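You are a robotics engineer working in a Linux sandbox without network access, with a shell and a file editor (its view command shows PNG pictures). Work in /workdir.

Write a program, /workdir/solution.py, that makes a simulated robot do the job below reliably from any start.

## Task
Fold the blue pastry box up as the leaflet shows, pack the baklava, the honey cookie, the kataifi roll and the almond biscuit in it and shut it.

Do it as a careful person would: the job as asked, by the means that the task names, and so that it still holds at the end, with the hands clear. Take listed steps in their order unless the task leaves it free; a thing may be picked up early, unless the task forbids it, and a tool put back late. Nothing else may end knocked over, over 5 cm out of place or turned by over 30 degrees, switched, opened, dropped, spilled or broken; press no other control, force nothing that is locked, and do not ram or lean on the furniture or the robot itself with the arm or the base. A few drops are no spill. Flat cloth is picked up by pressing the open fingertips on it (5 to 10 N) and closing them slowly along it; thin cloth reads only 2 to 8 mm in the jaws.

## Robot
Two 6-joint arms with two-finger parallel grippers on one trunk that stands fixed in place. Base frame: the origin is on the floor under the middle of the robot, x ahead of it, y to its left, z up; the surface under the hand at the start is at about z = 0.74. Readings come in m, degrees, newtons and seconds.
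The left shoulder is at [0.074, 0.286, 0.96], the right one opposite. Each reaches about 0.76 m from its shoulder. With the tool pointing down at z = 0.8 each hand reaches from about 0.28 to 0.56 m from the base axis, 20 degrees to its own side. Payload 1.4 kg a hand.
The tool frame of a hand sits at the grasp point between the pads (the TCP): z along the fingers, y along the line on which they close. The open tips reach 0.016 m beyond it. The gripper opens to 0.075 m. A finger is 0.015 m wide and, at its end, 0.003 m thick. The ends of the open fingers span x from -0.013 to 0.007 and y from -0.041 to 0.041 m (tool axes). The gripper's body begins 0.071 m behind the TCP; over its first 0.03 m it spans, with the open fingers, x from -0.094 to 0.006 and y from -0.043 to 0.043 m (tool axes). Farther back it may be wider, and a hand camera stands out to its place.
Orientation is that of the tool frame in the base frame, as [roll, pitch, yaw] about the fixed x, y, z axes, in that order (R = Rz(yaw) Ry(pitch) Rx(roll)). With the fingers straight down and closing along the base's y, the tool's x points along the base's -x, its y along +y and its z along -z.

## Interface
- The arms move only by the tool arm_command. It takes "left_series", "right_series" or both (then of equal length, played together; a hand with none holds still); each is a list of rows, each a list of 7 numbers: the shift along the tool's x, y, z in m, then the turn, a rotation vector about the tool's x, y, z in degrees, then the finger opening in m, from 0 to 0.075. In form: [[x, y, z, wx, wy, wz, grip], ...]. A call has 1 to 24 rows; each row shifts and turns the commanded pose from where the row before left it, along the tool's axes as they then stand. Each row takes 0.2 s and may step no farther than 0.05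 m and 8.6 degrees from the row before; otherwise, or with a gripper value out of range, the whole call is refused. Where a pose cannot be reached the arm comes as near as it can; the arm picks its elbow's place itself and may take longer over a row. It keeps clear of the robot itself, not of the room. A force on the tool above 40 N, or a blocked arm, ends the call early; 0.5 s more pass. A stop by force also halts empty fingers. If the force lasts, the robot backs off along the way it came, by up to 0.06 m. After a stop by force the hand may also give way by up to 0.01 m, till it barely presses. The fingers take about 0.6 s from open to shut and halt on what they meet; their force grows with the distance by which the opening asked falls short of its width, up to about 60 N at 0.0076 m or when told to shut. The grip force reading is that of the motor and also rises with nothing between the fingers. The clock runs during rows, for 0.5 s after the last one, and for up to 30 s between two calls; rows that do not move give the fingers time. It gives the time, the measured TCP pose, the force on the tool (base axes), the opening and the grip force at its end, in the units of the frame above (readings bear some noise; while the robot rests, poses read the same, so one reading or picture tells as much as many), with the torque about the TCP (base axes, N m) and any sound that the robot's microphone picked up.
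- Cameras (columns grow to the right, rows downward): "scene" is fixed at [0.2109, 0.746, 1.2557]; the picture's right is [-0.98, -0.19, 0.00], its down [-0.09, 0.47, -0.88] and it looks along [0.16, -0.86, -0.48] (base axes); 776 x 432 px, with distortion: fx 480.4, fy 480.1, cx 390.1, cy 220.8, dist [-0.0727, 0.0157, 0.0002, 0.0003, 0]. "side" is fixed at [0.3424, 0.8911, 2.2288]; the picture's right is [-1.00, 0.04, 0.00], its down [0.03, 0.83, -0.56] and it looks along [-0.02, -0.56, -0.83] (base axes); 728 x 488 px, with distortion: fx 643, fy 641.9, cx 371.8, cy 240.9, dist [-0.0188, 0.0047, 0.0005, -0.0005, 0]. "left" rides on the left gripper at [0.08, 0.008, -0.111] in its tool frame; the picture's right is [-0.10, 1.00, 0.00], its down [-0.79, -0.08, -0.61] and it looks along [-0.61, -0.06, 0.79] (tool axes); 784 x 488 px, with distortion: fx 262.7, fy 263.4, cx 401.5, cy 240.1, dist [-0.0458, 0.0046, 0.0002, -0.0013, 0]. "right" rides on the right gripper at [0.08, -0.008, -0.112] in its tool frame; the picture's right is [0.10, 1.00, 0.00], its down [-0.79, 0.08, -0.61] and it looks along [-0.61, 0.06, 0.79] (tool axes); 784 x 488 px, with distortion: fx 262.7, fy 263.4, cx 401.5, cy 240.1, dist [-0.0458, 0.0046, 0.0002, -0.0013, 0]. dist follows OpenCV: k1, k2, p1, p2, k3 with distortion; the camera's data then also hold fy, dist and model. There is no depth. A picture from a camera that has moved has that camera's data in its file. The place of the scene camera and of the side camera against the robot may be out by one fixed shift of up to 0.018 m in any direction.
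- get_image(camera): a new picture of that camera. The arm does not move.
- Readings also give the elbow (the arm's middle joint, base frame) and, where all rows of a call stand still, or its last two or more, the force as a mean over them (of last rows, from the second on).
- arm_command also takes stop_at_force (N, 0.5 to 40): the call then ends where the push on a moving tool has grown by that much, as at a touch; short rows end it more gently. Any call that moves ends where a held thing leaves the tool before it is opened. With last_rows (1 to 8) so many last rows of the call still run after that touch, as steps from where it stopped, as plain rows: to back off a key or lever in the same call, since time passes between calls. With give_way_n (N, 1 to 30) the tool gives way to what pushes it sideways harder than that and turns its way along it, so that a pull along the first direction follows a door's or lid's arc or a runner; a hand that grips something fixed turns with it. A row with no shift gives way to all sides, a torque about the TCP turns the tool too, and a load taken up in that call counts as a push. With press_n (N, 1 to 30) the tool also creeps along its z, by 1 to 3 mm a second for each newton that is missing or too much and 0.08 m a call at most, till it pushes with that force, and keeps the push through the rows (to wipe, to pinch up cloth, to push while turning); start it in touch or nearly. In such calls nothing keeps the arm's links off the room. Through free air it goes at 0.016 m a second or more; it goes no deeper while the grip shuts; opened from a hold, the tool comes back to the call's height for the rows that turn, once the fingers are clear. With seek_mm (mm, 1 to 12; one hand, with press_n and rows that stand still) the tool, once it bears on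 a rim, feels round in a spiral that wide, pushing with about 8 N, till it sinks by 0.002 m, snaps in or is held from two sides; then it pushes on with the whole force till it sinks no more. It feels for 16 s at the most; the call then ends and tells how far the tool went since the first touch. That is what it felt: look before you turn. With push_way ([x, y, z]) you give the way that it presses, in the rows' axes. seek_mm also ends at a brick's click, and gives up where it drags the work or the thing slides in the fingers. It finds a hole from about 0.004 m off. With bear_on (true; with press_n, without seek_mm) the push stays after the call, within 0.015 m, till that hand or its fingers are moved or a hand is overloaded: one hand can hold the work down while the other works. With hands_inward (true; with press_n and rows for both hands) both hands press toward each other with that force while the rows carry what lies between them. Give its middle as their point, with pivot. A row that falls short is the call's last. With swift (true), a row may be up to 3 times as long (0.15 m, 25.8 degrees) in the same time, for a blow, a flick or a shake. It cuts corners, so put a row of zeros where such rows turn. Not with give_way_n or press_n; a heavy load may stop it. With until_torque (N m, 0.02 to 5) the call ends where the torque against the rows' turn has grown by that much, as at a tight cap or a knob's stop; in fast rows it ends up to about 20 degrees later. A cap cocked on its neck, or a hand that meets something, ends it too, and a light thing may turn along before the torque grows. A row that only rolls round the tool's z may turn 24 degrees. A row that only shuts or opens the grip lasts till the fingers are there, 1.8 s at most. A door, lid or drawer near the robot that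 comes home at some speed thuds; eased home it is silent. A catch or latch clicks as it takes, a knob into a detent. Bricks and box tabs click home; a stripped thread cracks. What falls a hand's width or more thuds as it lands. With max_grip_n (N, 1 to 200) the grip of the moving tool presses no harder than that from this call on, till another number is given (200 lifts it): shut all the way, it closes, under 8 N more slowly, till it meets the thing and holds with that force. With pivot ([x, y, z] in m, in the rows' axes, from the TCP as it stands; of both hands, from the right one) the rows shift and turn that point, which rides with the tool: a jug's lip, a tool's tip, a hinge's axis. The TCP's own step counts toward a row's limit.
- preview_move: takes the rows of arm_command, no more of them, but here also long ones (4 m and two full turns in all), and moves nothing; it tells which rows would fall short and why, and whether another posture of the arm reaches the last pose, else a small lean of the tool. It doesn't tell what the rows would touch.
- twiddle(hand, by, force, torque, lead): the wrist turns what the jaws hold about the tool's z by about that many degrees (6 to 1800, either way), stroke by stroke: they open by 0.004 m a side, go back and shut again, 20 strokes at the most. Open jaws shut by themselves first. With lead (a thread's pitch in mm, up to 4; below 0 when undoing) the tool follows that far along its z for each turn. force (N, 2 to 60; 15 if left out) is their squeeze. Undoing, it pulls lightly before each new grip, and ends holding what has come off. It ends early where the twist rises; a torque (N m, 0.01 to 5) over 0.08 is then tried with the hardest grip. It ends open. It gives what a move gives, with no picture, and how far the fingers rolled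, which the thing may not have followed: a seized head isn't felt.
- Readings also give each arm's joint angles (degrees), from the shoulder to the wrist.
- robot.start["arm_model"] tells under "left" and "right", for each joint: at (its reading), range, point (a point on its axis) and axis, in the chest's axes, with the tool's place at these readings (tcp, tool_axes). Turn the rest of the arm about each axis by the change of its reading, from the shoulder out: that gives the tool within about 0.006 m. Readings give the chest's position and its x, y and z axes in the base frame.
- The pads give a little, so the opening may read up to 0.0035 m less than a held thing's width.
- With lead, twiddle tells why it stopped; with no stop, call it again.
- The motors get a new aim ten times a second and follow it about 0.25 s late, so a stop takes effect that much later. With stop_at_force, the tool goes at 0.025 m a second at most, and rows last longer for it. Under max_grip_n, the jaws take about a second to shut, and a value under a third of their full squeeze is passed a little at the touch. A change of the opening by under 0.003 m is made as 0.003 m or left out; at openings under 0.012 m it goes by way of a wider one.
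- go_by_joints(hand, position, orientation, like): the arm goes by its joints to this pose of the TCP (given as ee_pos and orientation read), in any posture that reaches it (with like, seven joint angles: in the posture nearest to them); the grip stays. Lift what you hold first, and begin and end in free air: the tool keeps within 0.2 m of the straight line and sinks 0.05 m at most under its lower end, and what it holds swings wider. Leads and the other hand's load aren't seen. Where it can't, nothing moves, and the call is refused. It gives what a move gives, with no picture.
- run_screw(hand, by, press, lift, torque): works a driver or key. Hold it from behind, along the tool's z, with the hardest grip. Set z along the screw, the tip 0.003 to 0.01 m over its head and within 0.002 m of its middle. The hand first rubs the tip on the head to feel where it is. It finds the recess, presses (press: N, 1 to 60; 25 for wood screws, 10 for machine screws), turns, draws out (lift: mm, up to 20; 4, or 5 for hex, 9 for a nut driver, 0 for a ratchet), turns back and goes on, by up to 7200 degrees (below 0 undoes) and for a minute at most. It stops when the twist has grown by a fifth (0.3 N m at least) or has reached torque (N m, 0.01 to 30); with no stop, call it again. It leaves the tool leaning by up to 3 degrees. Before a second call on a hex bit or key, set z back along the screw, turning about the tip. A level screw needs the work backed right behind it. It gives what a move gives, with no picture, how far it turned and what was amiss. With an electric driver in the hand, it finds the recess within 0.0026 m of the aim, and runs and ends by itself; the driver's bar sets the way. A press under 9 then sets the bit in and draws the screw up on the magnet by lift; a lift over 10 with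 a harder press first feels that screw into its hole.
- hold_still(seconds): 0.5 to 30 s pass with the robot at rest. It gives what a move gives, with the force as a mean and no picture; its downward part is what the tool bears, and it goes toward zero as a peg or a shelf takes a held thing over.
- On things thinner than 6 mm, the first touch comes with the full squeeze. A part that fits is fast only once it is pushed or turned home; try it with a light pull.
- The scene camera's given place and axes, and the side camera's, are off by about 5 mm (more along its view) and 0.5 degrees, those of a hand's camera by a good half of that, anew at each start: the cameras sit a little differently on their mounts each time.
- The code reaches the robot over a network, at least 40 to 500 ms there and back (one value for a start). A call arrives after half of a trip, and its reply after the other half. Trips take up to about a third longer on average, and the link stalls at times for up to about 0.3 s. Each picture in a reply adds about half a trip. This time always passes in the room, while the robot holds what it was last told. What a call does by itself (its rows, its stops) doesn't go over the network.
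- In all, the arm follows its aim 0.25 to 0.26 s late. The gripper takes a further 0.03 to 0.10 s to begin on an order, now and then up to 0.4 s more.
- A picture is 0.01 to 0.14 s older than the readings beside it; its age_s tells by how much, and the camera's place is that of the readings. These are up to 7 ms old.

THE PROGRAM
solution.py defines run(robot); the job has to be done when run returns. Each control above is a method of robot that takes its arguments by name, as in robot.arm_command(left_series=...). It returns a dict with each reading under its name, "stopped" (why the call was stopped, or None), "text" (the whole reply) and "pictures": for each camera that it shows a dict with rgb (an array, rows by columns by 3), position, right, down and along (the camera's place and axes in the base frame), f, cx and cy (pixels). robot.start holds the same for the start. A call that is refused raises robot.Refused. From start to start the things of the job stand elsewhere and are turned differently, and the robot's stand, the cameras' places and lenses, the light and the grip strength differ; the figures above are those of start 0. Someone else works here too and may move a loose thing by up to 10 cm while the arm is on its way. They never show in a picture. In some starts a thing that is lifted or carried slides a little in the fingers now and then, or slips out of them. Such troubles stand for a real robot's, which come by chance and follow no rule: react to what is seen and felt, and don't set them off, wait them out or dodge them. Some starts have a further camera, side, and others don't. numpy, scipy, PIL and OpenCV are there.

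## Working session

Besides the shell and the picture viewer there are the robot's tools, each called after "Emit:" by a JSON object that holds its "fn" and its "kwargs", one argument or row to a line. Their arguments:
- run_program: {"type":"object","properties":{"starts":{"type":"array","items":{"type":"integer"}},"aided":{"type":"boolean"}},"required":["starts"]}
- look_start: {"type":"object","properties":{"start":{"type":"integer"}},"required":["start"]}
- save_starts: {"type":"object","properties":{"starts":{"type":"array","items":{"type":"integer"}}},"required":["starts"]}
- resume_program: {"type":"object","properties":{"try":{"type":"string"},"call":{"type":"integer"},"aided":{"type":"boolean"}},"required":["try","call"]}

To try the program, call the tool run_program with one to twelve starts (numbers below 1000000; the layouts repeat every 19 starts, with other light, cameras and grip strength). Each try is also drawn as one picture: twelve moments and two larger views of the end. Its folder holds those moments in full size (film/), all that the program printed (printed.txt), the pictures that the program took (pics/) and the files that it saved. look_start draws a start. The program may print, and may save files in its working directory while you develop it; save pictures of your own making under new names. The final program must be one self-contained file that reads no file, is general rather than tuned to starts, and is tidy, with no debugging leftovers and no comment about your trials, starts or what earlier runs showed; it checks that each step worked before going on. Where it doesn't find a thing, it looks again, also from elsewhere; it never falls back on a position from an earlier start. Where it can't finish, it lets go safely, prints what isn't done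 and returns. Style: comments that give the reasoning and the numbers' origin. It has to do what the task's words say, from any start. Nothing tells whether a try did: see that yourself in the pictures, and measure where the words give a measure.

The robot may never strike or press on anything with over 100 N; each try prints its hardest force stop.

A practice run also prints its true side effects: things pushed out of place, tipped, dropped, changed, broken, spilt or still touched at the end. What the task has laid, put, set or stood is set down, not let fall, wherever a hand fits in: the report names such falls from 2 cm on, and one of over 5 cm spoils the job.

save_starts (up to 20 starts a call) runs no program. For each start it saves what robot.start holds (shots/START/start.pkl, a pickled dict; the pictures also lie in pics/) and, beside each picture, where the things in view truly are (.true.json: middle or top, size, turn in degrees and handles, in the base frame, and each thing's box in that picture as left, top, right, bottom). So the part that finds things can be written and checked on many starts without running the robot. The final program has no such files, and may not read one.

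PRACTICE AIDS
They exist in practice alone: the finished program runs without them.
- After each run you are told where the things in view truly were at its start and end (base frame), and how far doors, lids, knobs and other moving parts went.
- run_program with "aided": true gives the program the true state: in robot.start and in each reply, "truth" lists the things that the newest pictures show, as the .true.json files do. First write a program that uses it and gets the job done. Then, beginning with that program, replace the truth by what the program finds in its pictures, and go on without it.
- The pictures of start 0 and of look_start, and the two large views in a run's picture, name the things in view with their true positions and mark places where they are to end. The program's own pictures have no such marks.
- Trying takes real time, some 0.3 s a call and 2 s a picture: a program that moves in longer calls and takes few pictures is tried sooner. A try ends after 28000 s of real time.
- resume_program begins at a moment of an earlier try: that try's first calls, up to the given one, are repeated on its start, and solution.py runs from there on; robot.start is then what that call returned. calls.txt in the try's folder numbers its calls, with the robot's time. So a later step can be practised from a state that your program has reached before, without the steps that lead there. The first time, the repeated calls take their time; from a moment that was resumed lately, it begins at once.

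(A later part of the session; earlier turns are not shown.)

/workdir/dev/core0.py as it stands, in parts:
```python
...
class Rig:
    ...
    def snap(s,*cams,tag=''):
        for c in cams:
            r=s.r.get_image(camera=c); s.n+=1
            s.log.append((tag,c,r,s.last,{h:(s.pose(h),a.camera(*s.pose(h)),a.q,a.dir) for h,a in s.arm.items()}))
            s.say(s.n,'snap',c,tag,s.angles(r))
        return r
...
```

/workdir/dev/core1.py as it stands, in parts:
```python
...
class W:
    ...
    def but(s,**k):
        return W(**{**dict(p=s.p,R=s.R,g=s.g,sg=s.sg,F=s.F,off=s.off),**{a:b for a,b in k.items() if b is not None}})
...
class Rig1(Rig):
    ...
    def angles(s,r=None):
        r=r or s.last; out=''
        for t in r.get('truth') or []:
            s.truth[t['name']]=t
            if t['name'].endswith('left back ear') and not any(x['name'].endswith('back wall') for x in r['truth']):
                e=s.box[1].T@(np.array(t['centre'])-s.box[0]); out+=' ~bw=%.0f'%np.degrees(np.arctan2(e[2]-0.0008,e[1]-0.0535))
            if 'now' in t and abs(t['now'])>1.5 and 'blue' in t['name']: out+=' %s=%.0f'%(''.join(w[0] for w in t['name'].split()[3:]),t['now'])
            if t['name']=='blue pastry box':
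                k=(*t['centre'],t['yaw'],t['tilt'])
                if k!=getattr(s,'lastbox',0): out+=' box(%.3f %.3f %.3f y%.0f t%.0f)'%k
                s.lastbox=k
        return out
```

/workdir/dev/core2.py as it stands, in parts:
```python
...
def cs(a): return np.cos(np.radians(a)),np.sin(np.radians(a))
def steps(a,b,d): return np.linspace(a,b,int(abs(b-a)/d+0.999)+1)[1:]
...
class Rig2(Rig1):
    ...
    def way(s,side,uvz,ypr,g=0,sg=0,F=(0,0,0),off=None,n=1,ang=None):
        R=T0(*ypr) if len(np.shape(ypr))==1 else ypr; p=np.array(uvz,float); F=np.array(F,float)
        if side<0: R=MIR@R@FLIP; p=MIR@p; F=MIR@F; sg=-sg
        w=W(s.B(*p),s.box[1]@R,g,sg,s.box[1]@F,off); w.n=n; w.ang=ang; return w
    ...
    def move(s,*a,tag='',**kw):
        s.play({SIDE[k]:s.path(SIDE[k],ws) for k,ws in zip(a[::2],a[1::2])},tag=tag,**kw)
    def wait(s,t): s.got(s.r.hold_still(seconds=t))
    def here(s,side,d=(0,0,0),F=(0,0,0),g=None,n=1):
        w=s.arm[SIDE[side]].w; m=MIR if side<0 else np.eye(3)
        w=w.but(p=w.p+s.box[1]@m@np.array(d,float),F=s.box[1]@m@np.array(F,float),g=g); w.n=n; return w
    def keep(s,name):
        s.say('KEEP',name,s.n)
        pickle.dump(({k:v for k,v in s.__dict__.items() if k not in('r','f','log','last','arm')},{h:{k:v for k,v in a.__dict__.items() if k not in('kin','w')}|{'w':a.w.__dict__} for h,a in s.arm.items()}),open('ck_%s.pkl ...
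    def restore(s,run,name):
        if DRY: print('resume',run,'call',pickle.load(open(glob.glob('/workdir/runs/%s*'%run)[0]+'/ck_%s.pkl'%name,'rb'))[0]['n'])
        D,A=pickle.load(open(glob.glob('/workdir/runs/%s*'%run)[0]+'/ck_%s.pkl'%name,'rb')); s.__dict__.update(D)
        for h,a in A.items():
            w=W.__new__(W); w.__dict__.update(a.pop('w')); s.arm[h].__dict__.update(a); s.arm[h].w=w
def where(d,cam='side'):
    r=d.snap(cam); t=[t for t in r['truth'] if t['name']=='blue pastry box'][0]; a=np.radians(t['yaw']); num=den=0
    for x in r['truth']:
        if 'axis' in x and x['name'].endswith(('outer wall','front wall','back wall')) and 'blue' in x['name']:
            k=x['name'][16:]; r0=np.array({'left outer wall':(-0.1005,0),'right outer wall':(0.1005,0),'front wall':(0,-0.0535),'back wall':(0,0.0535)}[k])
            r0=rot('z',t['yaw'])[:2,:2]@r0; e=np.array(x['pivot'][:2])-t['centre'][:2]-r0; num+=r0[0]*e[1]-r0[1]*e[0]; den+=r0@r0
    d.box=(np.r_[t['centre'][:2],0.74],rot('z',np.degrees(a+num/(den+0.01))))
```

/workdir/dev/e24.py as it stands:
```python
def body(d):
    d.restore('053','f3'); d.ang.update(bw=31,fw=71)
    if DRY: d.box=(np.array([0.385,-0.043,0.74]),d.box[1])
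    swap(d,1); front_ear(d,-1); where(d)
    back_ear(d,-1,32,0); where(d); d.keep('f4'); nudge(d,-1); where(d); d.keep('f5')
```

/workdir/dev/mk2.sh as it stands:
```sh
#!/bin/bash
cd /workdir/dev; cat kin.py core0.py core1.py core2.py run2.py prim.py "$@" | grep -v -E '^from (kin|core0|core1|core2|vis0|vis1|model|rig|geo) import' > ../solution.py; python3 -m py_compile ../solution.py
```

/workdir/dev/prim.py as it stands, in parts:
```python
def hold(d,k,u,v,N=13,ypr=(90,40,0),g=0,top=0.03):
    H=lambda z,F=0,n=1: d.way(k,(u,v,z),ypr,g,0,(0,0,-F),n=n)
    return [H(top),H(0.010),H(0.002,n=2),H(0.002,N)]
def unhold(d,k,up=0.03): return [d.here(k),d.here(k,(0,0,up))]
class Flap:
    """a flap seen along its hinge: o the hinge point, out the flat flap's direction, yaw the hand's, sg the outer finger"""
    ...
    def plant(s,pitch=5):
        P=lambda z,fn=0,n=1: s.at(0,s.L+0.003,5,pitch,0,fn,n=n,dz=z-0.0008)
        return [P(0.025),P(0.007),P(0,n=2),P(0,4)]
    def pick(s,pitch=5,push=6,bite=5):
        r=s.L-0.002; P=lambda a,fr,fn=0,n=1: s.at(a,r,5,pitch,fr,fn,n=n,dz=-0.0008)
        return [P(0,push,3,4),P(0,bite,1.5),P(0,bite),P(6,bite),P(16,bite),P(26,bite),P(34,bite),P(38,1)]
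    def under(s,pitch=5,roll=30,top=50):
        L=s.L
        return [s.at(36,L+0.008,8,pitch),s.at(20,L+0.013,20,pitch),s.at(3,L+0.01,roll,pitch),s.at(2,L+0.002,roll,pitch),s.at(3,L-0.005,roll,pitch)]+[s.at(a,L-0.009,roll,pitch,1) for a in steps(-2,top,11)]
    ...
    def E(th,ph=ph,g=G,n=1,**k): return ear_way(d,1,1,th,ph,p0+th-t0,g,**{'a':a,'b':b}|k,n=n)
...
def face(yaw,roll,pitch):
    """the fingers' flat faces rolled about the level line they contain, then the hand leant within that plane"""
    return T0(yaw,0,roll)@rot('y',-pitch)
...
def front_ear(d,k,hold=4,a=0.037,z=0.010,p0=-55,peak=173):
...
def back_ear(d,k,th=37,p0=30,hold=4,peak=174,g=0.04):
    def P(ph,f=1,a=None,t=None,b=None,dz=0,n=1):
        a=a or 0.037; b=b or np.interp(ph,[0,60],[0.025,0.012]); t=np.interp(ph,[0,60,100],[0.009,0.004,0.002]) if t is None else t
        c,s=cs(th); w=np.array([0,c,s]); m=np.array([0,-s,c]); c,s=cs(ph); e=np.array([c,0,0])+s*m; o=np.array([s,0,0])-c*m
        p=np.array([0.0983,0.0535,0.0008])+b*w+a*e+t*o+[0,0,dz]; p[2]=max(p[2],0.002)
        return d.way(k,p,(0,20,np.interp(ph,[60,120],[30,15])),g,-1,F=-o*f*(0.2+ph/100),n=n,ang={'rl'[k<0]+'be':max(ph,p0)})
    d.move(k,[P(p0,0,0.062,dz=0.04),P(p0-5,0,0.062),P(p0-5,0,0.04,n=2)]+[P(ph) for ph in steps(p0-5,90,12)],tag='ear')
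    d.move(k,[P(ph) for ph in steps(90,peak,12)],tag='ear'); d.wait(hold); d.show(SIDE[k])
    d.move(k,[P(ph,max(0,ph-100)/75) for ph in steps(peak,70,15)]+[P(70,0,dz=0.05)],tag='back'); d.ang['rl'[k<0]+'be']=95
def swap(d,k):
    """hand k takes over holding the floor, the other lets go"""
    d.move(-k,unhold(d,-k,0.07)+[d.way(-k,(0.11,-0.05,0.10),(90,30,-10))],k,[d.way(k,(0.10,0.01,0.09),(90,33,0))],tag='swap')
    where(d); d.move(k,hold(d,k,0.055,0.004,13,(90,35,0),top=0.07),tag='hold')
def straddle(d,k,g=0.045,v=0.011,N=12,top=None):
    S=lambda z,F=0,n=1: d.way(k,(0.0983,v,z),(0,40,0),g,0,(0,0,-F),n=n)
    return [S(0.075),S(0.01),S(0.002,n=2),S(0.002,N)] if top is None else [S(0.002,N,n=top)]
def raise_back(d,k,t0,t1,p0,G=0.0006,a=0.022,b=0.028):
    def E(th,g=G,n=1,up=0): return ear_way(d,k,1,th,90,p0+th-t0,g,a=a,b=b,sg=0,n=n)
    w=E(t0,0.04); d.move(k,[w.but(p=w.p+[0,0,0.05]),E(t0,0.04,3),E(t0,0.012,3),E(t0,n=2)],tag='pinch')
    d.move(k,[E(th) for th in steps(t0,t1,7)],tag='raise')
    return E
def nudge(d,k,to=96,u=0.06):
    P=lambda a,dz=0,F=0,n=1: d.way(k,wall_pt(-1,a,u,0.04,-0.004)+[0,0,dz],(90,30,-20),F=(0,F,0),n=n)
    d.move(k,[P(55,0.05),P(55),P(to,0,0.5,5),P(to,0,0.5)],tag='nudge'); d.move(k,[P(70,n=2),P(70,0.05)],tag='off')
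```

```bash
cd /workdir/dev; python3 - <<'E'
s=open('prim.py').read()
s=s.replace("p[2]=max(p[2],0.002)","p[2]=max(p[2],0.003)").replace("[0.025,0.012]","[0.027,0.012]")
s=s.replace("d.move(k,[P(p0,0,0.062,dz=0.04),P(p0-5,0,0.062),P(p0-5,0,0.04,n=2)]","d.move(k,[P(p0,0,0.062,dz=0.05),P(p0-5,0,0.062,dz=0.008),P(p0-5,0,0.06,n=2),P(p0-5,0,0.04,n=3)]")
s+='''def end_pt(be,ps,r,t=0):
    """point r along the inner wall, t off its outer face, with the outer wall at be and the two top creases bent by ps in all"""
    D=lambda a:np.array([cs(a)[0],0,cs(a)[1]])
    return np.array([0.1005,0,0.0008])+0.0503*D(be)+0.0048*D(be+ps/2)+r*D(be+ps)+(t+0.0008)*D(be+ps-90)
def end_ang(k,be,ps): p='rl'[k<0]; return {p+'ow':be,p+'wt':ps/2,p+'iw':ps/2}
def end_curl(d,k,v=-0.012):
    f=Flap(d,k,(0.1556,v),(1,0),0.0485)
    d.move(k,[d.way(k,(0.207,v,0.09),(0,10,5),0.04,-1)]+f.plant(8),tag='plant')
    d.move(k,f.pick(8),tag='pick')
    def P(be,ps,r=0.038,t=0.002):
        a=be+ps; c,s=cs(a+90); return d.way(k,end_pt(be,ps,r,t)+[0,v,0],(0,np.interp(a,[0,80],[10,28]),30),0.04,-1,F=np.array([c,0,s])*a/150,ang=end_ang(k,be,ps))
    d.move(k,f.under(8,30,0)[:5],tag='under')
    d.move(k,[P(a/2,a/2) for a in steps(0,90,13)],tag='curl')
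    d.move(k,[P(a/2,a/2) for a in steps(90,170,13)],tag='curl'); d.wait(1)
    d.move(k,[P(a/2,a/2) for a in steps(170,70,25)],tag='ease')
def end_shut(d,k,v=-0.005,p=30):
    def Q(O,I,F=0,n=1,ang=None):
        y=np.array(I)-O; return d.way(k,np.array(O)+[0,v,0],face(0,np.degrees(np.arctan2(y[2],-y[0])),p),np.linalg.norm(y),-1,F=(-F,0,0),n=n,ang=ang)
    def S(ps,r,zo,be=90,F=1.5,t=0.003,n=1):
        c,s=cs(be); return Q((0.1005+zo*c+0.001*s,0,zo*s),end_pt(be,ps,r,t),F,n,end_ang(k,be,ps))
    d.move(k,[Q((0.165,0,0.03),(0.135,0,0.06)),S(45,0.022,0.04,45,0,0.008),S(45,0.024,0.04,70,0.7,0.006,2),S(55,0.026,0.04,90,n=2)],tag='stand')
    d.move(k,[S(75,0.029,0.039),S(95,0.032,0.036),S(115,0.034,0.031),S(135,0.035,0.026,t=0.002)],tag='over')
    d.move(k,[S(155,0.034,0.02,t=0.001,F=0.5),S(170,0.033,0.018,t=0,F=0)],tag='over')
    d.move(k,[d.way(k,(0.0981,v,0.018),(0,p,0),0.003,n=3)],tag='click'); d.ang.update(end_ang(k,90,180))
'''
open('prim.py','w').write(s)
open('e24.py','w').write('''def body(d):
    d.restore('053','f3'); d.ang.update(bw=31,fw=71)
    swap(d,1); front_ear(d,-1); where(d); d.keep('f3b')
    back_ear(d,-1,32,0); where(d); d.keep('f4'); nudge(d,-1); where(d); d.keep('f5'); d.ang.update(fw=88)
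    d.move(1,unhold(d,1,0.08)+[d.way(1,(0.13,0.0,0.11),(45,15,0),0.04),d.way(1,(0.11,0.04,0.11),(0,-5,0),0.04)],-1,[d.way(-1,(0.11,-0.04,0.10),(45,30,0),0.04),d.way(-1,(0.0983,0.0,0.09),(0,38,0),0.045)],tag='swap'); where(d)
    d.move(-1,straddle(d,-1),tag='straddle'); d.keep('s0')
    raise_back(d,1,31,91,-10); d.snap('scene')
    d.move(-1,[d.here(-1,F=(0,0,-3),g=0.012,n=4),d.here(-1,F=(0,0,-3),g=0.0006,n=2),d.here(-1,F=(0,0,-12),g=0.0006,n=2)],tag='clamp')
    d.move(1,[d.here(1,g=0.03,n=2),d.here(1,(0,-0.03,0.05),g=0.03),d.way(1,(0.15,-0.01,0.09),(0,25,5),0.04,-1)],tag='leave'); where(d); d.keep('s1')
    end_curl(d,1); where(d); d.keep('s2')
    end_shut(d,1); where(d); d.keep('s3')
''')
E
./mk2.sh e24.py; python3 dry2.py raise,stand,over
```

```text
UNREACHABLE pinch right [ 0.4738 -0.1495  0.8241] [16.2877 69.5998 31.7901 88.7156 85.4587 20.3314] 6.980341046638541e-07
resume 053 call 47
ear (15): l:lfe -3 f-1_1 10;
ear (6): l:lfe 1 f-1_1 0;
ear (5): hands 26 body f-1_4 4; cmd 16 body f-1_3 4;
ear (18): l:lbe 1 f1_1 12;
ear (7): hands 19 body f-1_3 4; cmd 31 f-1_3 f-1_3 6;
back (9): hands 19 body f-1_3 0;
nudge (19): hands 15 body f1_3 16; l:fw 1 f1_1 14; cmd 18 f-1_3 f1_3 18;
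off (4): hands 18 body f1_3 0;
swap (20): hands 17 f-1_3 f1_3 4;
pinch (9): margr -1 0; r:rbe -1 f-1_1 8;
unreachable pinch
dry run over, 48 s
```

```bash
cd /workdir/dev; python3 - <<'E'
s=open('e24.py').read()
s=s.replace("raise_back(d,1,31,91,-10); d.snap('scene')","E=raise_back(d,1,31,78,0); d.move(1,[E(th) for th in steps(78,41,8)]+[E(41,0.03,3)],tag='ease'); d.snap('scene')\n    raise_back(d,1,41,91,0,top=0); d.snap('scene')").replace("(0,-5,0),0.04)","(0,5,0),0.04)")
open('e24.py','w').write(s)
s=open('prim.py').read()
s=s.replace("G=0.0006,a=0.022,b=0.028):","G=0.0006,a=0.022,b=0.028,top=0.04):").replace("w.but(p=w.p+[0,0,0.05]),E(t0,0.04,3)","w.but(p=w.p+[0,0,top]),E(t0,0.04,2)")
open('prim.py','w').write(s)
E
./mk2.sh e24.py; python3 dry2.py raise,stand,over | tail -n +9
```

```text
nudge (19): hands 15 body f1_3 16; l:fw 1 f1_1 14; cmd 18 f-1_3 f1_3 18;
off (4): hands 18 body f1_3 0;
swap (19): hands 17 f-1_3 f1_3 4;
pinch (9): r:rbe -1 f1_1 8;
raise (7): r:rbe -1 f-1_1 0;
ease (8): r:rbe -1 f1_1 0;
pinch (9): r:rbe -1 f1_1 8;
raise (8): r:rbe -1 f1_1 0;
clamp (9): r:rbe -1 f1_1 0; l:lfe -4 f-1_1 6; l:lbe -3 f-1_1 6;
leave (8): l:lfe -4 f-1_1 0; l:lbe -3 f-1_1 0;
plant (8): l:lfe -4 f-1_1 0; l:lbe -3 f-1_1 0; dishr 4 f-1_2 dish 6;
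pick (12): l:lfe -4 f-1_1 0; l:lbe -3 f-1_1 0; dishr 5 f-1_2 dish 0; r:rlw -0 body 11;
under (7): l:lfe -4 f-1_1 0; l:lbe -3 f-1_1 0; dishr -9 f-1_1 dish 4;
curl (7): l:lfe -4 f-1_1 0; l:lbe -3 f-1_1 0; dishr 6 f-1_2 dish 0;
curl (7): l:lfe -4 f-1_1 0; l:lbe -3 f-1_1 0;
ease (4): l:lfe -4 f-1_1 0; l:lbe -3 f-1_1 0;
stand (20): l:lfe -4 f-1_1 0; l:lbe -3 f-1_1 0; dishr -21 motor dish 10; r:riw -2 f1_1 6; lowr -68 l4 10; margr -66 10; r:row -1 f-1_1 18; r:rwt 2 f-1_1 18;
unreachable stand
dry run over, 81 s
```

View /workdir/v/a.png

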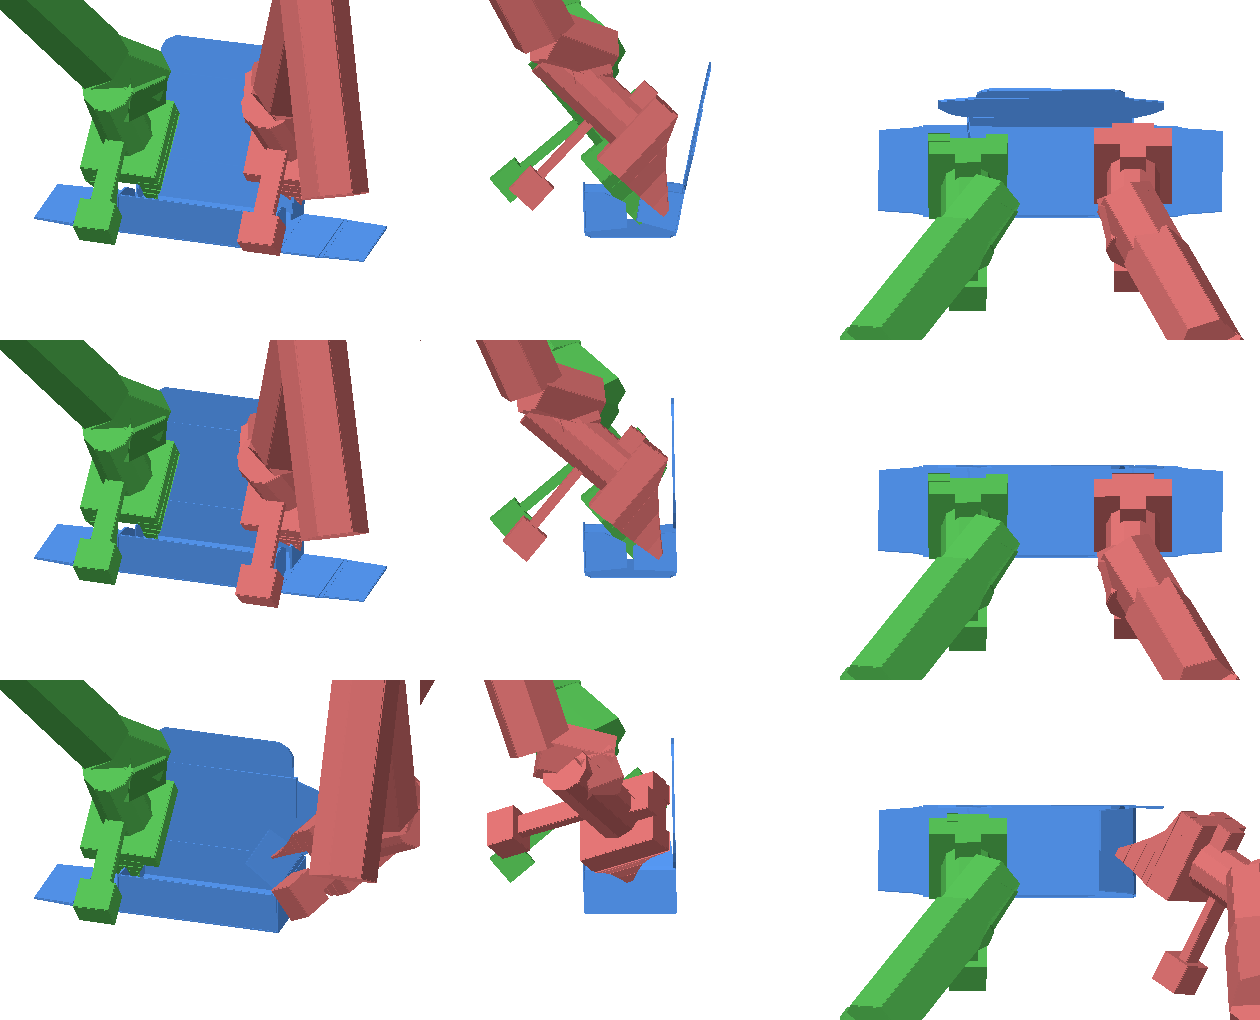

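```bash
cd /workdir/dev; python3 - <<'E'
s=open('prim.py').read()
s=s[:s.index('def end_shut(d')]
s+='''def end_shut(d,k,v=-0.005,p=28):
    def S(be,ps,r,roll,F=1.5,t=0.003,n=1):
        I=end_pt(be,ps,r,t); c,s=cs(be); nn=np.array([s,0,-c]); c,s=cs(roll); y=np.array([c,0,-s])
        g=(0.0012-(I-[0.1005,0,0.0008])@nn)/(y@nn)
        return d.way(k,I+[0,v,0],face(0,roll,p),max(g,0.02) if ps<130 else g,1,F=(-F,0,-F*(60<ps<140)),n=n,ang=end_ang(k,be,ps))
    d.move(k,[S(40,40,0.03,40,0,0.02),S(45,45,0.03,42,0),S(60,58,0.03,42,0.5),S(75,70,0.03,42,1),S(87,82,0.031,40,n=2)],tag='stand')
    d.move(k,[S(90,98,0.032,29),S(90,115,0.034,15),S(90,135,0.035,3,t=0.002)],tag='over')
    d.move(k,[S(90,155,0.034,0,t=0.001,F=0.5),S(90,170,0.033,0,t=0,F=0)],tag='over')
    d.move(k,[d.way(k,(0.0981,v,0.018),(0,p,0),0.003,n=3)],tag='click'); d.ang.update(end_ang(k,90,180))
'''
open('prim.py','w').write(s)
E
./mk2.sh e24.py; python3 dry2.py | sed 's/l:l[fb]e -[0-9] f-1_1 0;//g' | tail -n 8
```

```text
curl (7):   dishr 6 f-1_2 dish 0;
curl (7):  
ease (4):  
stand (8):  
over (6):   r:l 0 f1_3 2; r:tf 0 f1_3 2; r:rlw 1 f-1_3 4; r:row 1 f-1_1 5; r:rwt 2 f-1_1 5;
over (2):   r:l 1 f1_3 0; r:row 0 f-1_1 1; r:rwt 1 f-1_1 0; r:rlw 1 f-1_3 1;
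click (3):   r:l 1 f1_3 2; r:row -2 f-1_1 2; r:rwt -1 f-1_1 2; r:riw -2 f1_1 2; r:rfe -1 f1_1 2; r:rlw 1 f-1_3 0;
dry run over, 83 s
```

```bash
cd /workdir/dev; sed -i 's/def end_shut(d,k,v=-0.005,p=28)/def end_shut(d,k,v=-0.006,p=33)/' prim.py; ./mk2.sh e24.py; python3 dry2.py | sed 's/l:l[fb]e -[0-9] f-1_1 0;//g' | tail -n 5
```

```text
stand (8):  
over (6):   r:row 1 f-1_1 5; r:rwt 2 f-1_1 5;
over (2):   r:row 0 f-1_1 0; r:rwt 1 f-1_1 0;
click (3):   r:row -2 f-1_1 2; r:rwt -1 f-1_1 2; r:riw -2 f1_1 2; r:rfe -1 f1_1 2;
dry run over, 83 s
```

Emit:
{"fn": "resume_program", "kwargs": {
  "try": "053_start18",
  "call": 47,
  "aided": true
}}

```text
start 18: the program ran to its end; ended at 185 s after 43 calls; force stops 0; side effects: sweet box right front ear is still touched; picture: runs/055_start18/film.png
truly, at the start (base frame, m): blue pastry box middle [0.408, -0.043, 0.741], turned -97.0 degrees; baklava middle [0.404, 0.317, 0.759], turned -5.0 degrees; blue pastry box inside top [0.412, -0.043, 0.742], turned -97.0 degrees; honey cookie middle [0.416, 0.392, 0.759], turned -12.0 degrees; kataifi roll middle [0.54, -0.393, 0.759], turned -2.0 degrees; almond biscuit middle [0.536, -0.318, 0.759], turned 5.0 degrees; blue pastry box right front ear middle [0.316, -0.153, 0.741], turned to -0.0 degrees (shut 90.0, open 0.0); blue pastry box right outer wall middle [0.392, -0.168, 0.741], turned to 0.0 degrees (shut 90.0, open 0.0); blue pastry box front wall middle [0.331, -0.033, 0.741], turned to 0.0 degrees (shut 90.0, open 0.0); blue pastry box right wall top middle [0.388, -0.195, 0.741], turned to 0.0 degrees (shut 90.0, open 0.0); blue pastry box left front ear middle [0.348, 0.088, 0.741], turned to -0.0 degrees (shut 90.0, open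 0.0); blue pastry box right inner wall middle [0.385, -0.221, 0.741], turned to 0.0 degrees (shut 90.0, open 0.0); blue pastry box right back ear middle [0.469, -0.173, 0.741], turned to 0.0 degrees (shut 90.0, open 0.0); blue pastry box left outer wall middle [0.424, 0.082, 0.741], turned to 0.0 degrees (shut 90.0, open 0.0); blue pastry box left wall top middle [0.428, 0.109, 0.741], turned to 0.0 degrees (shut 90.0, open 0.0); blue pastry box back wall middle [0.486, -0.053, 0.741], turned to -0.0 degrees (shut 90.0, open 0.0)
truly, at the end (base frame, m): blue pastry box middle [0.515, -0.021, 0.741], turned -120.0 degrees; baklava middle [0.404, 0.317, 0.759], turned -5.0 degrees; blue pastry box inside top [0.519, -0.023, 0.742], turned -120.0 degrees; honey cookie middle [0.416, 0.392, 0.759], turned -12.0 degrees; kataifi roll middle [0.54, -0.393, 0.759], turned -2.0 degrees; almond biscuit middle [0.536, -0.318, 0.759], turned 5.0 degrees; blue pastry box right front ear middle [0.44, -0.09, 0.765], turned to 91.7 degrees (shut 90.0, open 0.0); blue pastry box front wall middle [0.468, 0.006, 0.766], turned to 87.5 degrees (shut 90.0, open 0.0); blue pastry box right outer wall middle [0.453, -0.131, 0.741], turned to 0.5 degrees (shut 90.0, open 0.0); blue pastry box right wall top middle [0.44, -0.154, 0.741], turned to -0.2 degrees (shut 90.0, open 0.0); blue pastry box right back ear middle [0.519, -0.138, 0.773], turned to 85.4 degrees (shut 90.0, open 0.0); blue pastry box right inner wall middle [0.426, -0.178, 0.742], turned to -0.1 degrees (shut 90.0, open 0.0); blue pastry box left front ear middle [0.534, 0.077, 0.765], turned to 100.0 degrees (shut 90.0, open 0.0); blue pastry box back wall middle [0.58, -0.058, 0.755], turned to 32.6 degrees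 (shut 90.0, open 0.0); blue pastry box left outer wall middle [0.578, 0.088, 0.741], turned to 0.5 degrees (shut 90.0, open 0.0); blue pastry box left wall top middle [0.591, 0.112, 0.742], turned to 1.1 degrees (shut 90.0, open 0.0)
truly, parts that move: blue pastry box right front ear turns from 90 (shut) to 0 (open) degrees: -0 at the start, -0 to 103.1 on the way, 91.7 at the end; blue pastry box right outer wall turns from 90 (shut) to 0 (open) degrees: 0 at the start, -3.2 to 0.9 on the way, 0.5 at the end; blue pastry box front wall turns from 90 (shut) to 0 (open) degrees: 0 at the start, 0 to 92 on the way, 87.5 at the end; blue pastry box right wall top turns from 90 (shut) to 0 (open) degrees: 0 at the start, -0.3 to 0 on the way, -0.2 at the end; blue pastry box left front ear turns from 90 (shut) to 0 (open) degrees: -0 at the start, -11.8 to 172 on the way, 100 at the end; blue pastry box right inner wall turns from 90 (shut) to 0 (open) degrees: 0 at the start, -0.2 to 0 on the way, -0.1 at the end; blue pastry box right back ear turns from 90 (shut) to 0 (open) degrees: 0 at the start, 0 to 100.5 on the way, 85.4 at the end; blue pastry box left outer wall turns from 90 (shut) to 0 (open) degrees: 0 at the start, 0 to 3.1 on the way, 0.5 at the end
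```

```bash
cd /workdir; tail -n +10 $(ls -d runs/* | tail -1)/log.txt
```

```text
56 snap side   rfe=101 lfe=101 rbe=100 fw=70 bw=31
KEEP f3b 56
57 ear l [-99  46  40] e [2 2 2] F [-3 -4  2] w40  lbe=91 rfe=101 rbe=100 fw=70 lfe=101 bw=38
58 ear l [-63  66  11] e [-2  6 -2] F [-3 -4  2] w40  lbe=172 bw=22 rfe=101 rbe=100 fw=70
59  l [-64  66  11] e [-2  6 -2] F [-3 -4  2] w40  lbe=172 bw=22 rfe=101 rbe=100 fw=70
60 back l [-114   44   82] e [ 0 -2 -4] F [ 0 -1 -1] w40  rfe=101 rbe=100 lbe=101 fw=70 bw=30 lfe=101
61 snap side   rfe=101 rbe=100 lbe=101 fw=70 bw=30 lfe=101
KEEP f4 61
62 nudge l [-62 -54  39] e [-2 -1 -2] F [-2 -2  1] w0  box(0.411 -0.048 0.741 y-92 t0) rfe=101 lfe=101 rbe=100 fw=91 bw=30
63 off l [-61 -70  86] e [-1  1 -1] F [-1  1 -2] w0  rfe=101 rbe=100 fw=88 lfe=101 bw=30
64 snap side   rfe=101 rbe=100 fw=88 lfe=101 bw=30
KEEP f5 64
65 swap r [109  37 110] e [-1 -3  0] F [ 1 -5  0] w40  box(0.430 -0.054 0.769 y-102 t32) lfe=100 rfe=101 fw=87 rbe=100
65 swap l [-98  -3  89] e [ 0 -3 -1] F [-2 -1  0] w46  lfe=100 rfe=101 fw=87 rbe=100
66 snap side   lfe=100 rfe=101 fw=87 rbe=100
67 straddle l [-98   5  -2] e [ 1 -6 -4] F [-1 -2 16] w46  box(0.483 -0.076 0.762 y-122 t23) rfe=100 lfe=100 fw=88 rbe=100
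KEEP s0 67
68 pinch r [100  69  33] e [ 2  3 -1] F [ 0 -1  3] w2  box(0.480 -0.066 0.768 y-114 t31) rbe=96 rfe=100 lfe=100 bw=36 fw=88
69 raise r [104  47  37] e [ 6 10  4] F [-2  3 -1] w1  box(0.482 -0.063 0.758 y-117 t8) row=-3 rbe=77 rfe=103 lfe=100 fw=91 low=3
70 ease r [98 63 38] e [0 2 2] F [ 1 -1  1] w30  box(0.491 -0.061 0.752 y-111 t12) rfe=101 rbe=85 lfe=100 fw=88
71 snap scene   rfe=101 rbe=85 lfe=100 fw=88
72 pinch r [99 59 35] e [ 1 -1  0] F [0 0 0] w0  rfe=101 lfe=100 rbe=85 fw=88
73 raise r [99 32 28] e [0 1 0] F [0 1 2] w0  box(0.492 -0.060 0.745 y-112 t5) rfe=101 lfe=100 rbe=85 fw=87
74 snap scene   rfe=101 lfe=100 rbe=85 fw=87
75 clamp l [-98   5  -3] e [ 0 -6 -5] F [-1 -2 16] w0  box(0.493 -0.060 0.752 y-112 t12) rfe=101 lfe=100 rbe=85 fw=87
76 leave r [148 -11  89] e [-2 -1 -1] F [ 1 -2  0] w40  box(0.499 -0.046 0.751 y-116 t11) lfe=100 fw=88 rfe=101 rbe=85
77 snap side   lfe=100 fw=88 rfe=101 rbe=85
KEEP s1 77
78 plant r [209 -14  -1] e [ 1 -2 -1] F [0 0 6] w40  box(0.498 -0.046 0.741 y-116 t0) lfe=100 fw=88 rfe=101 rbe=85
79 pick r [186 -11  29] e [-6  1  0] F [ 1 -1 -2] w40  box(0.515 -0.021 0.741 y-120 t0) fw=88 lfe=100 rfe=101 rbe=85 bw=32
80 under r [200 -15   1] e [ 1 -3 -2] F [ 2 -1  0] w40  fw=88 lfe=100 rfe=101 rbe=85 bw=32
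81 curl r [139 -11  79] e [-1  1  1] F [ 1 -2  0] w40  fw=88 lfe=100 rfe=101 rbe=85 bw=32
82 curl r [ 70 -17  58] e [ 5 -5 -7] F [ 2 -1  2] w40  fw=88 rfe=101 lfe=100 rbe=85 bw=32
84 ease r [156 -13  69] e [-5 -1  0] F [-2  2 -2] w40  fw=88 lfe=100 rfe=101 rbe=85 bw=32
85 snap side   fw=88 lfe=100 rfe=101 rbe=85 bw=32
KEEP s2 85
86 stand r [72 -9 58] e [ 2 -3 -6] F [ 3 -1  1] w44  rfe=101 fw=88 rbe=85 lfe=100 bw=32
87 over r [ 63 -10  27] e [-6 -4 -3] F [ 4 -1  0] w32  rfe=101 fw=88 rbe=85 lfe=100 bw=32
88 over r [85 -7 20] e [-5 -1  1] F [-2  2  0] w13  rfe=101 fw=88 rbe=85 lfe=100 bw=33
89 click r [96 -9 16] e [-2 -3 -2] F [-3  2 -1] w3  rfe=92 fw=88 rbe=85 lfe=100 bw=33
90 snap side   rfe=92 fw=88 rbe=85 lfe=100 bw=33
KEEP s3 90
```

```bash
cd /workdir/dev; python3 - <<'E'
s=open('prim.py').read()
a=s.index('def swap(d'); b=s.index('def straddle(d')
s=s[:a]+'''def swap(d,k):
    """hand k takes over holding the floor, the other lets go"""
    d.move(k,[d.way(k,(0.10,0.0,0.09),(90,33,0))]+hold(d,k,0.06,0.004,13,(90,35,0),top=0.07),tag='hold')
    d.move(-k,unhold(d,-k,0.07)+[d.way(-k,(0.11,-0.05,0.10),(70,30,-10))],tag='swap')
'''+s[b:]
open('prim.py','w').write(s)
open('e24.py','w').write('''def body(d):
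    d.restore('055','f5'); d.ang.update(fw=88)
    d.move(-1,[d.way(-1,(0.11,-0.04,0.10),(45,30,0),0.04),d.way(-1,(0.0983,0.0,0.09),(0,38,0),0.045)]+straddle(d,-1),tag='straddle')
    d.move(1,unhold(d,1,0.08)+[d.way(1,(0.13,0.0,0.11),(45,15,0),0.04),d.way(1,(0.11,0.04,0.11),(0,5,0),0.04)],tag='swap'); where(d); d.keep('s0')
    E=raise_back(d,1,31,78,0); d.move(1,[E(th) for th in steps(78,41,8)]+[E(41,0.03,3)],tag='ease'); d.snap('scene')
    raise_back(d,1,41,91,0,top=0); d.snap('scene')
    d.move(-1,[d.here(-1,F=(0,0,-3),g=0.012,n=4),d.here(-1,F=(0,0,-3),g=0.0006,n=2),d.here(-1,F=(0,0,-12),g=0.0006,n=2)],tag='clamp')
    d.move(1,[d.here(1,g=0.03,n=2),d.here(1,(0,-0.03,0.05),g=0.03),d.way(1,(0.15,-0.01,0.09),(0,25,5),0.04,-1)],tag='leave'); where(d); d.keep('s1')
    end_curl(d,1); where(d); d.keep('s2')
    end_shut(d,1); where(d); d.keep('s3')
''')
E
./mk2.sh e24.py; python3 dry2.py | sed 's/l:l[fb]e -[0-9] f-1_1 0;//g' | head -4
```

```text
resume 055 call 64
straddle (19): hands 19 f-1_3 f1_3 6;
pinch (9): r:rbe -1 f-1_1 8;
raise (7): r:rbe -1 f-1_1 6;
```

Emit:
{"fn": "resume_program", "kwargs": {
  "try": "055_start18",
  "call": 64,
  "aided": true
}}

```text
start 18: the program ran to its end; ended at 184 s after 26 calls; force stops 0; side effects: sweet box is still touched; sweet box right front ear is still touched; sweet box left front ear is still touched; sweet box left back ear is still touched; sweet box left side is still touched; picture: runs/056_start18/film.png
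truly, at the start (base frame, m): blue pastry box middle [0.408, -0.043, 0.741], turned -97.0 degrees; baklava middle [0.404, 0.317, 0.759], turned -5.0 degrees; blue pastry box inside top [0.412, -0.043, 0.742], turned -97.0 degrees; honey cookie middle [0.416, 0.392, 0.759], turned -12.0 degrees; kataifi roll middle [0.54, -0.393, 0.759], turned -2.0 degrees; almond biscuit middle [0.536, -0.318, 0.759], turned 5.0 degrees; blue pastry box right front ear middle [0.316, -0.153, 0.741], turned to -0.0 degrees (shut 90.0, open 0.0); blue pastry box right outer wall middle [0.392, -0.168, 0.741], turned to 0.0 degrees (shut 90.0, open 0.0); blue pastry box front wall middle [0.331, -0.033, 0.741], turned to 0.0 degrees (shut 90.0, open 0.0); blue pastry box right wall top middle [0.388, -0.195, 0.741], turned to 0.0 degrees (shut 90.0, open 0.0); blue pastry box left front ear middle [0.348, 0.088, 0.741], turned to -0.0 degrees (shut 90.0, open 0.0); blue pastry box right inner wall middle [0.385, -0.221, 0.741], turned to 0.0 degrees (shut 90.0, open 0.0); blue pastry box right back ear middle [0.469, -0.173, 0.741], turned to 0.0 degrees (shut 90.0, open 0.0); blue pastry box left outer wall middle [0.424, 0.082, 0.741], turned to 0.0 degrees (shut 90.0, open 0.0); blue pastry box left wall top middle [0.428, 0.109, 0.741], turned to 0.0 degrees (shut 90.0, open 0.0); blue pastry box back wall middle [0.486, -0.053, 0.741], turned to -0.0 degrees (shut 90.0, open 0.0)
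truly, at the end (base frame, m): blue pastry box middle [0.412, -0.049, 0.741], turned -92.0 degrees; baklava middle [0.404, 0.317, 0.759], turned -5.0 degrees; blue pastry box inside top [0.416, -0.049, 0.742], turned -92.0 degrees; honey cookie middle [0.416, 0.392, 0.759], turned -12.0 degrees; kataifi roll middle [0.54, -0.393, 0.759], turned -2.0 degrees; almond biscuit middle [0.536, -0.318, 0.759], turned 5.0 degrees; blue pastry box right front ear middle [0.377, -0.145, 0.766], turned to 91.9 degrees (shut 90.0, open 0.0); blue pastry box left back ear middle [0.445, 0.049, 0.764], turned to 89.8 degrees (shut 90.0, open 0.0); blue pastry box left outer wall middle [0.416, 0.077, 0.741], turned to 0.3 degrees (shut 90.0, open 0.0); blue pastry box left front ear middle [0.384, 0.051, 0.765], turned to 89.9 degrees (shut 90.0, open 0.0); blue pastry box right back ear middle [0.438, -0.148, 0.765], turned to 90.0 degrees (shut 90.0, open 0.0); blue pastry box right outer wall middle [0.407, -0.175, 0.742], turned to -0.2 degrees (shut 90.0, open 0.0); blue pastry box left wall top middle [0.417, 0.104, 0.741], turned to 0.6 degrees (shut 90.0, open 0.0); blue pastry box right wall top middle [0.406, -0.202, 0.742], turned to -0.2 degrees (shut 90.0, open 0.0); blue pastry box left inner wall middle [0.418, 0.131, 0.741], turned to -0.0 degrees (shut 90.0, open 0.0); blue pastry box right inner wall middle [0.405, -0.229, 0.742], turned to -0.0 degrees (shut 90.0, open 0.0)
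truly, parts that move: blue pastry box right front ear turns from 90 (shut) to 0 (open) degrees: -0 at the start, -0 to 100.9 on the way, 91.9 at the end; blue pastry box right outer wall turns from 90 (shut) to 0 (open) degrees: 0 at the start, -0.5 to 7.3 on the way, -0.2 at the end; blue pastry box front wall turns from 90 (shut) to 0 (open) degrees: 0 at the start, 0 to 92 on the way, 87.8 at the end; blue pastry box right wall top turns from 90 (shut) to 0 (open) degrees: 0 at the start, -0.2 to 8.2 on the way, -0.2 at the end; blue pastry box left front ear turns from 90 (shut) to 0 (open) degrees: -0 at the start, -11.8 to 172 on the way, 89.9 at the end; blue pastry box right inner wall turns from 90 (shut) to 0 (open) degrees: 0 at the start, 0 to 7.8 on the way, -0 at the end; blue pastry box right back ear turns from 90 (shut) to 0 (open) degrees: 0 at the start, 0 to 100.5 on the way, 90 at the end; blue pastry box left outer wall turns from 90 (shut) to 0 (open) degrees: 0 at the start, 0 to 0.6 on the way, 0.3 at the end
```

```bash
cd /workdir; cat $(ls -d runs/* | tail -1)/log.txt
```

```text
65 straddle l [-98   6  -1] e [ 0 -5 -3] F [-2  0 18] w44  lfe=101 rfe=101 ~bw=73 lbe=101 rbe=100 fw=88
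66 swap r [109  37 108] e [-1 -3 -2] F [ 1 -4 -2] w40  lfe=101 lbe=101 rbe=100 fw=88 rfe=101 bw=30
67 snap side   lfe=101 lbe=101 rbe=100 fw=88 rfe=101 bw=30
KEEP s0 67
68 pinch r [98 64 31] e [ 0 -2 -3] F [-1  1  0] w1  box(0.411 -0.049 0.741 y-92 t0) rbe=90 lfe=101 ~bw=73 lbe=101 rfe=101
69 raise r [99 37 28] e [ 0  0 -5] F [-1  4 -5] w1  box(0.411 -0.049 0.742 y-92 t0) rbe=90 lfe=101 ~bw=120 lbe=100 rfe=101
70 ease r [96 57 36] e [-2 -3  0] F [ 1 -2  1] w30  box(0.411 -0.049 0.741 y-92 t0) rbe=90 lfe=101 ~bw=84 lbe=100 rfe=101
71 snap scene   rbe=90 lfe=101 ~bw=84 lbe=100 rfe=101
72 pinch r [99 59 36] e [ 1 -1  0] F [ 1 -2  1] w1  rbe=90 lfe=101 ~bw=84 lbe=100 rfe=101
73 raise r [99 31 27] e [ 1  0 -2] F [-1  0  3] w1  rbe=90 ~bw=133 lbe=100 lfe=101 rfe=101
74 snap scene   rbe=90 ~bw=133 lbe=100 lfe=101 rfe=101
75 clamp l [-98   7   0] e [ 0 -4 -2] F [-1 -4 15] w1  rbe=90 ~bw=134 lbe=90 lfe=90 rfe=101
76 leave r [148 -12  87] e [-2 -2 -3] F [-1 -1  0] w40  ~bw=134 lbe=90 lfe=90 rfe=101 rbe=90
77 snap side   ~bw=134 lbe=90 lfe=90 rfe=101 rbe=90
KEEP s1 77
78 plant r [207 -13  -1] e [ 0 -1 -1] F [0 3 8] w40  ~bw=135 lbe=90 lfe=90 rfe=101 rbe=90
79 pick r [198 -14  26] e [ 6 -2 -3] F [ 1  0 -2] w40  ~bw=135 lbe=90 riw=8 lfe=90 rwt=8 row=7 rfe=101 rbe=90
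80 under r [199 -12   3] e [0 0 0] F [ 1  2 -2] w40  ~bw=135 lbe=90 lfe=90 rfe=101
81 curl r [139 -15  78] e [-1 -3 -1] F [ 1  1 -2] w40  ~bw=135 lbe=90 lfe=90 rfe=101 rbe=90
82 curl r [ 68 -18  59] e [ 3 -6 -5] F [ 1 -2  0] w40  ~bw=135 lbe=90 lfe=90 rfe=101 fw=88 rbe=90
84 ease r [157 -14  66] e [-4 -2 -2] F [ 0 -2  0] w40  box(0.412 -0.049 0.741 y-92 t0) ~bw=135 lbe=90 lfe=90 rfe=101 rbe=90
85 snap side   ~bw=135 lbe=90 lfe=90 rfe=101 rbe=90
KEEP s2 85
86 stand r [ 70 -14  57] e [ 0 -8 -7] F [ 1 -1  2] w43  ~bw=136 lbe=90 rfe=101 lfe=90 rbe=90
87 over r [ 64 -12  26] e [-6 -6 -4] F [ 2 -2  0] w32  rfe=101 ~bw=136 lbe=90 lfe=90 rbe=90 fw=88
88 over r [85 -7 17] e [-5 -1 -2] F [-1  0  0] w13  rfe=101 ~bw=136 lbe=90 lfe=90 rbe=90
89 click r [97 -8 15] e [-2 -2 -3] F [-1  0  1] w2  rfe=92 ~bw=136 lbe=90 lfe=90 rbe=90
90 snap side   rfe=92 ~bw=136 lbe=90 lfe=90 rbe=90
KEEP s3 90
```

```bash
cd /workdir/dev; python3 - <<'E'
s=open('prim.py').read()
a=s.index('def end_curl(d'); b=s.index('def end_shut(d')
s=s[:a]+'''def end_curl(d,k,v=-0.012):
    f=Flap(d,k,(0.1556,v),(1,0),0.0485)
    d.move(k,[d.way(k,(0.207,v,0.09),(0,10,5),0.04,-1)]+f.plant(8),tag='plant')
    def L(a,F,r=0.0465,t=0):
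        c,s=cs(a*0.6); return d.way(k,end_pt(a*0.3,a*0.7,r,t)+[0,v,0],(0,np.interp(a,[10,60],[8,22]),5),0.04,-1,F=(-F*c,0,-F*s),ang=end_ang(k,a*0.3,a*0.7))
    d.move(k,f.pick(8)[:3]+[L(a,5) for a in(4,12,20,28)],tag='pick')
    d.move(k,[L(a,F) for a,F in((37,4),(46,3.5),(55,3),(64,2),(70,1))],tag='pick')
    def P(be,ps,r=0.036,t=0.002,f=1):
        a=be+ps; c,s=cs(a+90); return d.way(k,end_pt(be,ps,r,t)+[0,v,0],(0,np.interp(a,[0,80],[20,30]),30),0.04,-1,F=np.array([c,0,s])*a/150*f,ang=end_ang(k,be,ps))
    d.move(k,[d.way(k,(0.205,v,0.052),(0,20,15),0.04,-1),d.way(k,(0.21,v,0.02),(0,20,28),0.04,-1),d.way(k,(0.20,v,0.008),(0,20,30),0.04,-1)],tag='under')
    d.move(k,[P(a*0.4,a*0.6) for a in steps(5,90,13)],tag='curl')
    d.move(k,[P(a*0.42,a*0.58) for a in steps(90,160,13)],tag='curl'); d.wait(1)
    d.move(k,[P(a*0.42,a*0.58,f=0) for a in steps(160,60,25)],tag='ease')
'''+s[b:]
open('prim.py','w').write(s)
s=open('core1.py').read()
s=s.replace("""out+=' ~bw=%.0f'%np.degrees(np.arctan2(e[2]-0.0008,e[1]-0.0535))""","""out+=' ~bw=%.0f'%np.degrees(np.arctan2(e[2]-0.0008,e[1]-0.0535)-np.arctan(np.sin(np.radians(t['now']))*0.98))""")
s=s.replace("""if 'now' in t and abs(t['now'])>1.5 and 'blue' in t['name']: out+=""","""if 'now' in t and abs(t['now']-s.__dict__.setdefault('shown',{}).get(t['name'],0))>1.5 and 'blue' in t['name']: s.shown[t['name']]=t['now']; out+=""")
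open('core1.py','w').write(s)
open('e24.py','w').write('''def body(d):
    d.restore('056','s1')
    end_curl(d,1); where(d); d.keep('s2')
    end_shut(d,1); where(d); d.keep('s3')
''')
E
./mk2.sh e24.py; python3 dry2.py | sed 's/l:l[fb]e -[0-9] f-1_1 0;//g' | head -8
```

```text
resume 056 call 77
plant (8): l:lfe -4 f-1_2 0; dishr 4 f-1_2 dish 6;
pick (10): l:lfe -4 f-1_2 0; dishr 5 f-1_2 dish 0;
pick (5): l:lfe -4 f-1_2 0;
under (5): l:lfe -4 f-1_2 0; dishr -1 f-1_2 dish 4;
curl (7): l:lfe -4 f-1_2 0; r:riw 1 f-1_1 2;
curl (6): l:lfe -4 f-1_2 0;
ease (4): l:lfe -4 f-1_2 0;
```

Emit:
{"fn": "resume_program", "kwargs": {
  "try": "056_start18",
  "call": 77,
  "aided": true
}}

```text
start 18: the program ran to its end; ended at 184 s after 14 calls; force stops 0; side effects: sweet box is still touched; sweet box right front ear is still touched; sweet box left front ear is still touched; sweet box left back ear is still touched; sweet box right side is still touched; sweet box right roll is still touched; picture: runs/057_start18/film.png
truly, at the start (base frame, m): blue pastry box middle [0.408, -0.043, 0.741], turned -97.0 degrees; baklava middle [0.404, 0.317, 0.759], turned -5.0 degrees; blue pastry box inside top [0.412, -0.043, 0.742], turned -97.0 degrees; honey cookie middle [0.416, 0.392, 0.759], turned -12.0 degrees; kataifi roll middle [0.54, -0.393, 0.759], turned -2.0 degrees; almond biscuit middle [0.536, -0.318, 0.759], turned 5.0 degrees; blue pastry box right front ear middle [0.316, -0.153, 0.741], turned to -0.0 degrees (shut 90.0, open 0.0); blue pastry box right outer wall middle [0.392, -0.168, 0.741], turned to 0.0 degrees (shut 90.0, open 0.0); blue pastry box front wall middle [0.331, -0.033, 0.741], turned to 0.0 degrees (shut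 90.0, open 0.0); blue pastry box right wall top middle [0.388, -0.195, 0.741], turned to 0.0 degrees (shut 90.0, open 0.0); blue pastry box left front ear middle [0.348, 0.088, 0.741], turned to -0.0 degrees (shut 90.0, open 0.0); blue pastry box right inner wall middle [0.385, -0.221, 0.741], turned to 0.0 degrees (shut 90.0, open 0.0); blue pastry box right back ear middle [0.469, -0.173, 0.741], turned to 0.0 degrees (shut 90.0, open 0.0); blue pastry box left outer wall middle [0.424, 0.082, 0.741], turned to 0.0 degrees (shut 90.0, open 0.0); blue pastry box left wall top middle [0.428, 0.109, 0.741], turned to 0.0 degrees (shut 90.0, open 0.0); blue pastry box back wall middle [0.486, -0.053, 0.741], turned to -0.0 degrees (shut 90.0, open 0.0)
truly, at the end (base frame, m): blue pastry box middle [0.413, -0.048, 0.741], turned -92.0 degrees; baklava middle [0.404, 0.317, 0.759], turned -5.0 degrees; blue pastry box inside top [0.417, -0.048, 0.742], turned -92.0 degrees; honey cookie middle [0.416, 0.392, 0.759], turned -12.0 degrees; kataifi roll middle [0.54, -0.393, 0.759], turned -2.0 degrees; almond biscuit middle [0.536, -0.318, 0.759], turned 5.0 degrees; blue pastry box right wall top middle [0.41, -0.148, 0.793], turned to 5.2 degrees (shut 90.0, open 0.0); blue pastry box right outer wall middle [0.41, -0.149, 0.766], turned to 90.4 degrees (shut 90.0, open 0.0); blue pastry box left back ear middle [0.446, 0.049, 0.764], turned to 89.8 degrees (shut 90.0, open 0.0); blue pastry box right inner wall middle [0.41, -0.145, 0.82], turned to 1.3 degrees (shut 90.0, open 0.0); blue pastry box right front ear middle [0.379, -0.146, 0.765], turned to 89.8 degrees (shut 90.0, open 0.0); blue pastry box left outer wall middle [0.416, 0.078, 0.741], turned to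 0.0 degrees (shut 90.0, open 0.0); blue pastry box left front ear middle [0.384, 0.051, 0.765], turned to 89.7 degrees (shut 90.0, open 0.0); blue pastry box right back ear middle [0.44, -0.144, 0.764], turned to 97.7 degrees (shut 90.0, open 0.0); blue pastry box left wall top middle [0.417, 0.105, 0.741], turned to 0.6 degrees (shut 90.0, open 0.0); blue pastry box left inner wall middle [0.418, 0.132, 0.741], turned to -0.0 degrees (shut 90.0, open 0.0)
truly, parts that move: blue pastry box right front ear turns from 90 (shut) to 0 (open) degrees: -0 at the start, -0 to 100.7 on the way, 89.8 at the end; blue pastry box right outer wall turns from 90 (shut) to 0 (open) degrees: 0 at the start, 0 to 90.6 on the way, 90.4 at the end; blue pastry box front wall turns from 90 (shut) to 0 (open) degrees: 0 at the start, 0 to 87.9 on the way, 87.9 at the end; blue pastry box right wall top turns from 90 (shut) to 0 (open) degrees: 0 at the start, -0.1 to 26.3 on the way, 5.2 at the end; blue pastry box left front ear turns from 90 (shut) to 0 (open) degrees: -0 at the start, -0 to 100.7 on the way, 89.7 at the end; blue pastry box right inner wall turns from 90 (shut) to 0 (open) degrees: 0 at the start, 0 to 19 on the way, 1.3 at the end; blue pastry box right back ear turns from 90 (shut) to 0 (open) degrees: 0 at the start, 0 to 100.4 on the way, 97.7 at the end; blue pastry box left outer wall turns from 90 (shut) to 0 (open) degrees: 0 at the start, 0 to 0.8 on the way, 0 at the end
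```

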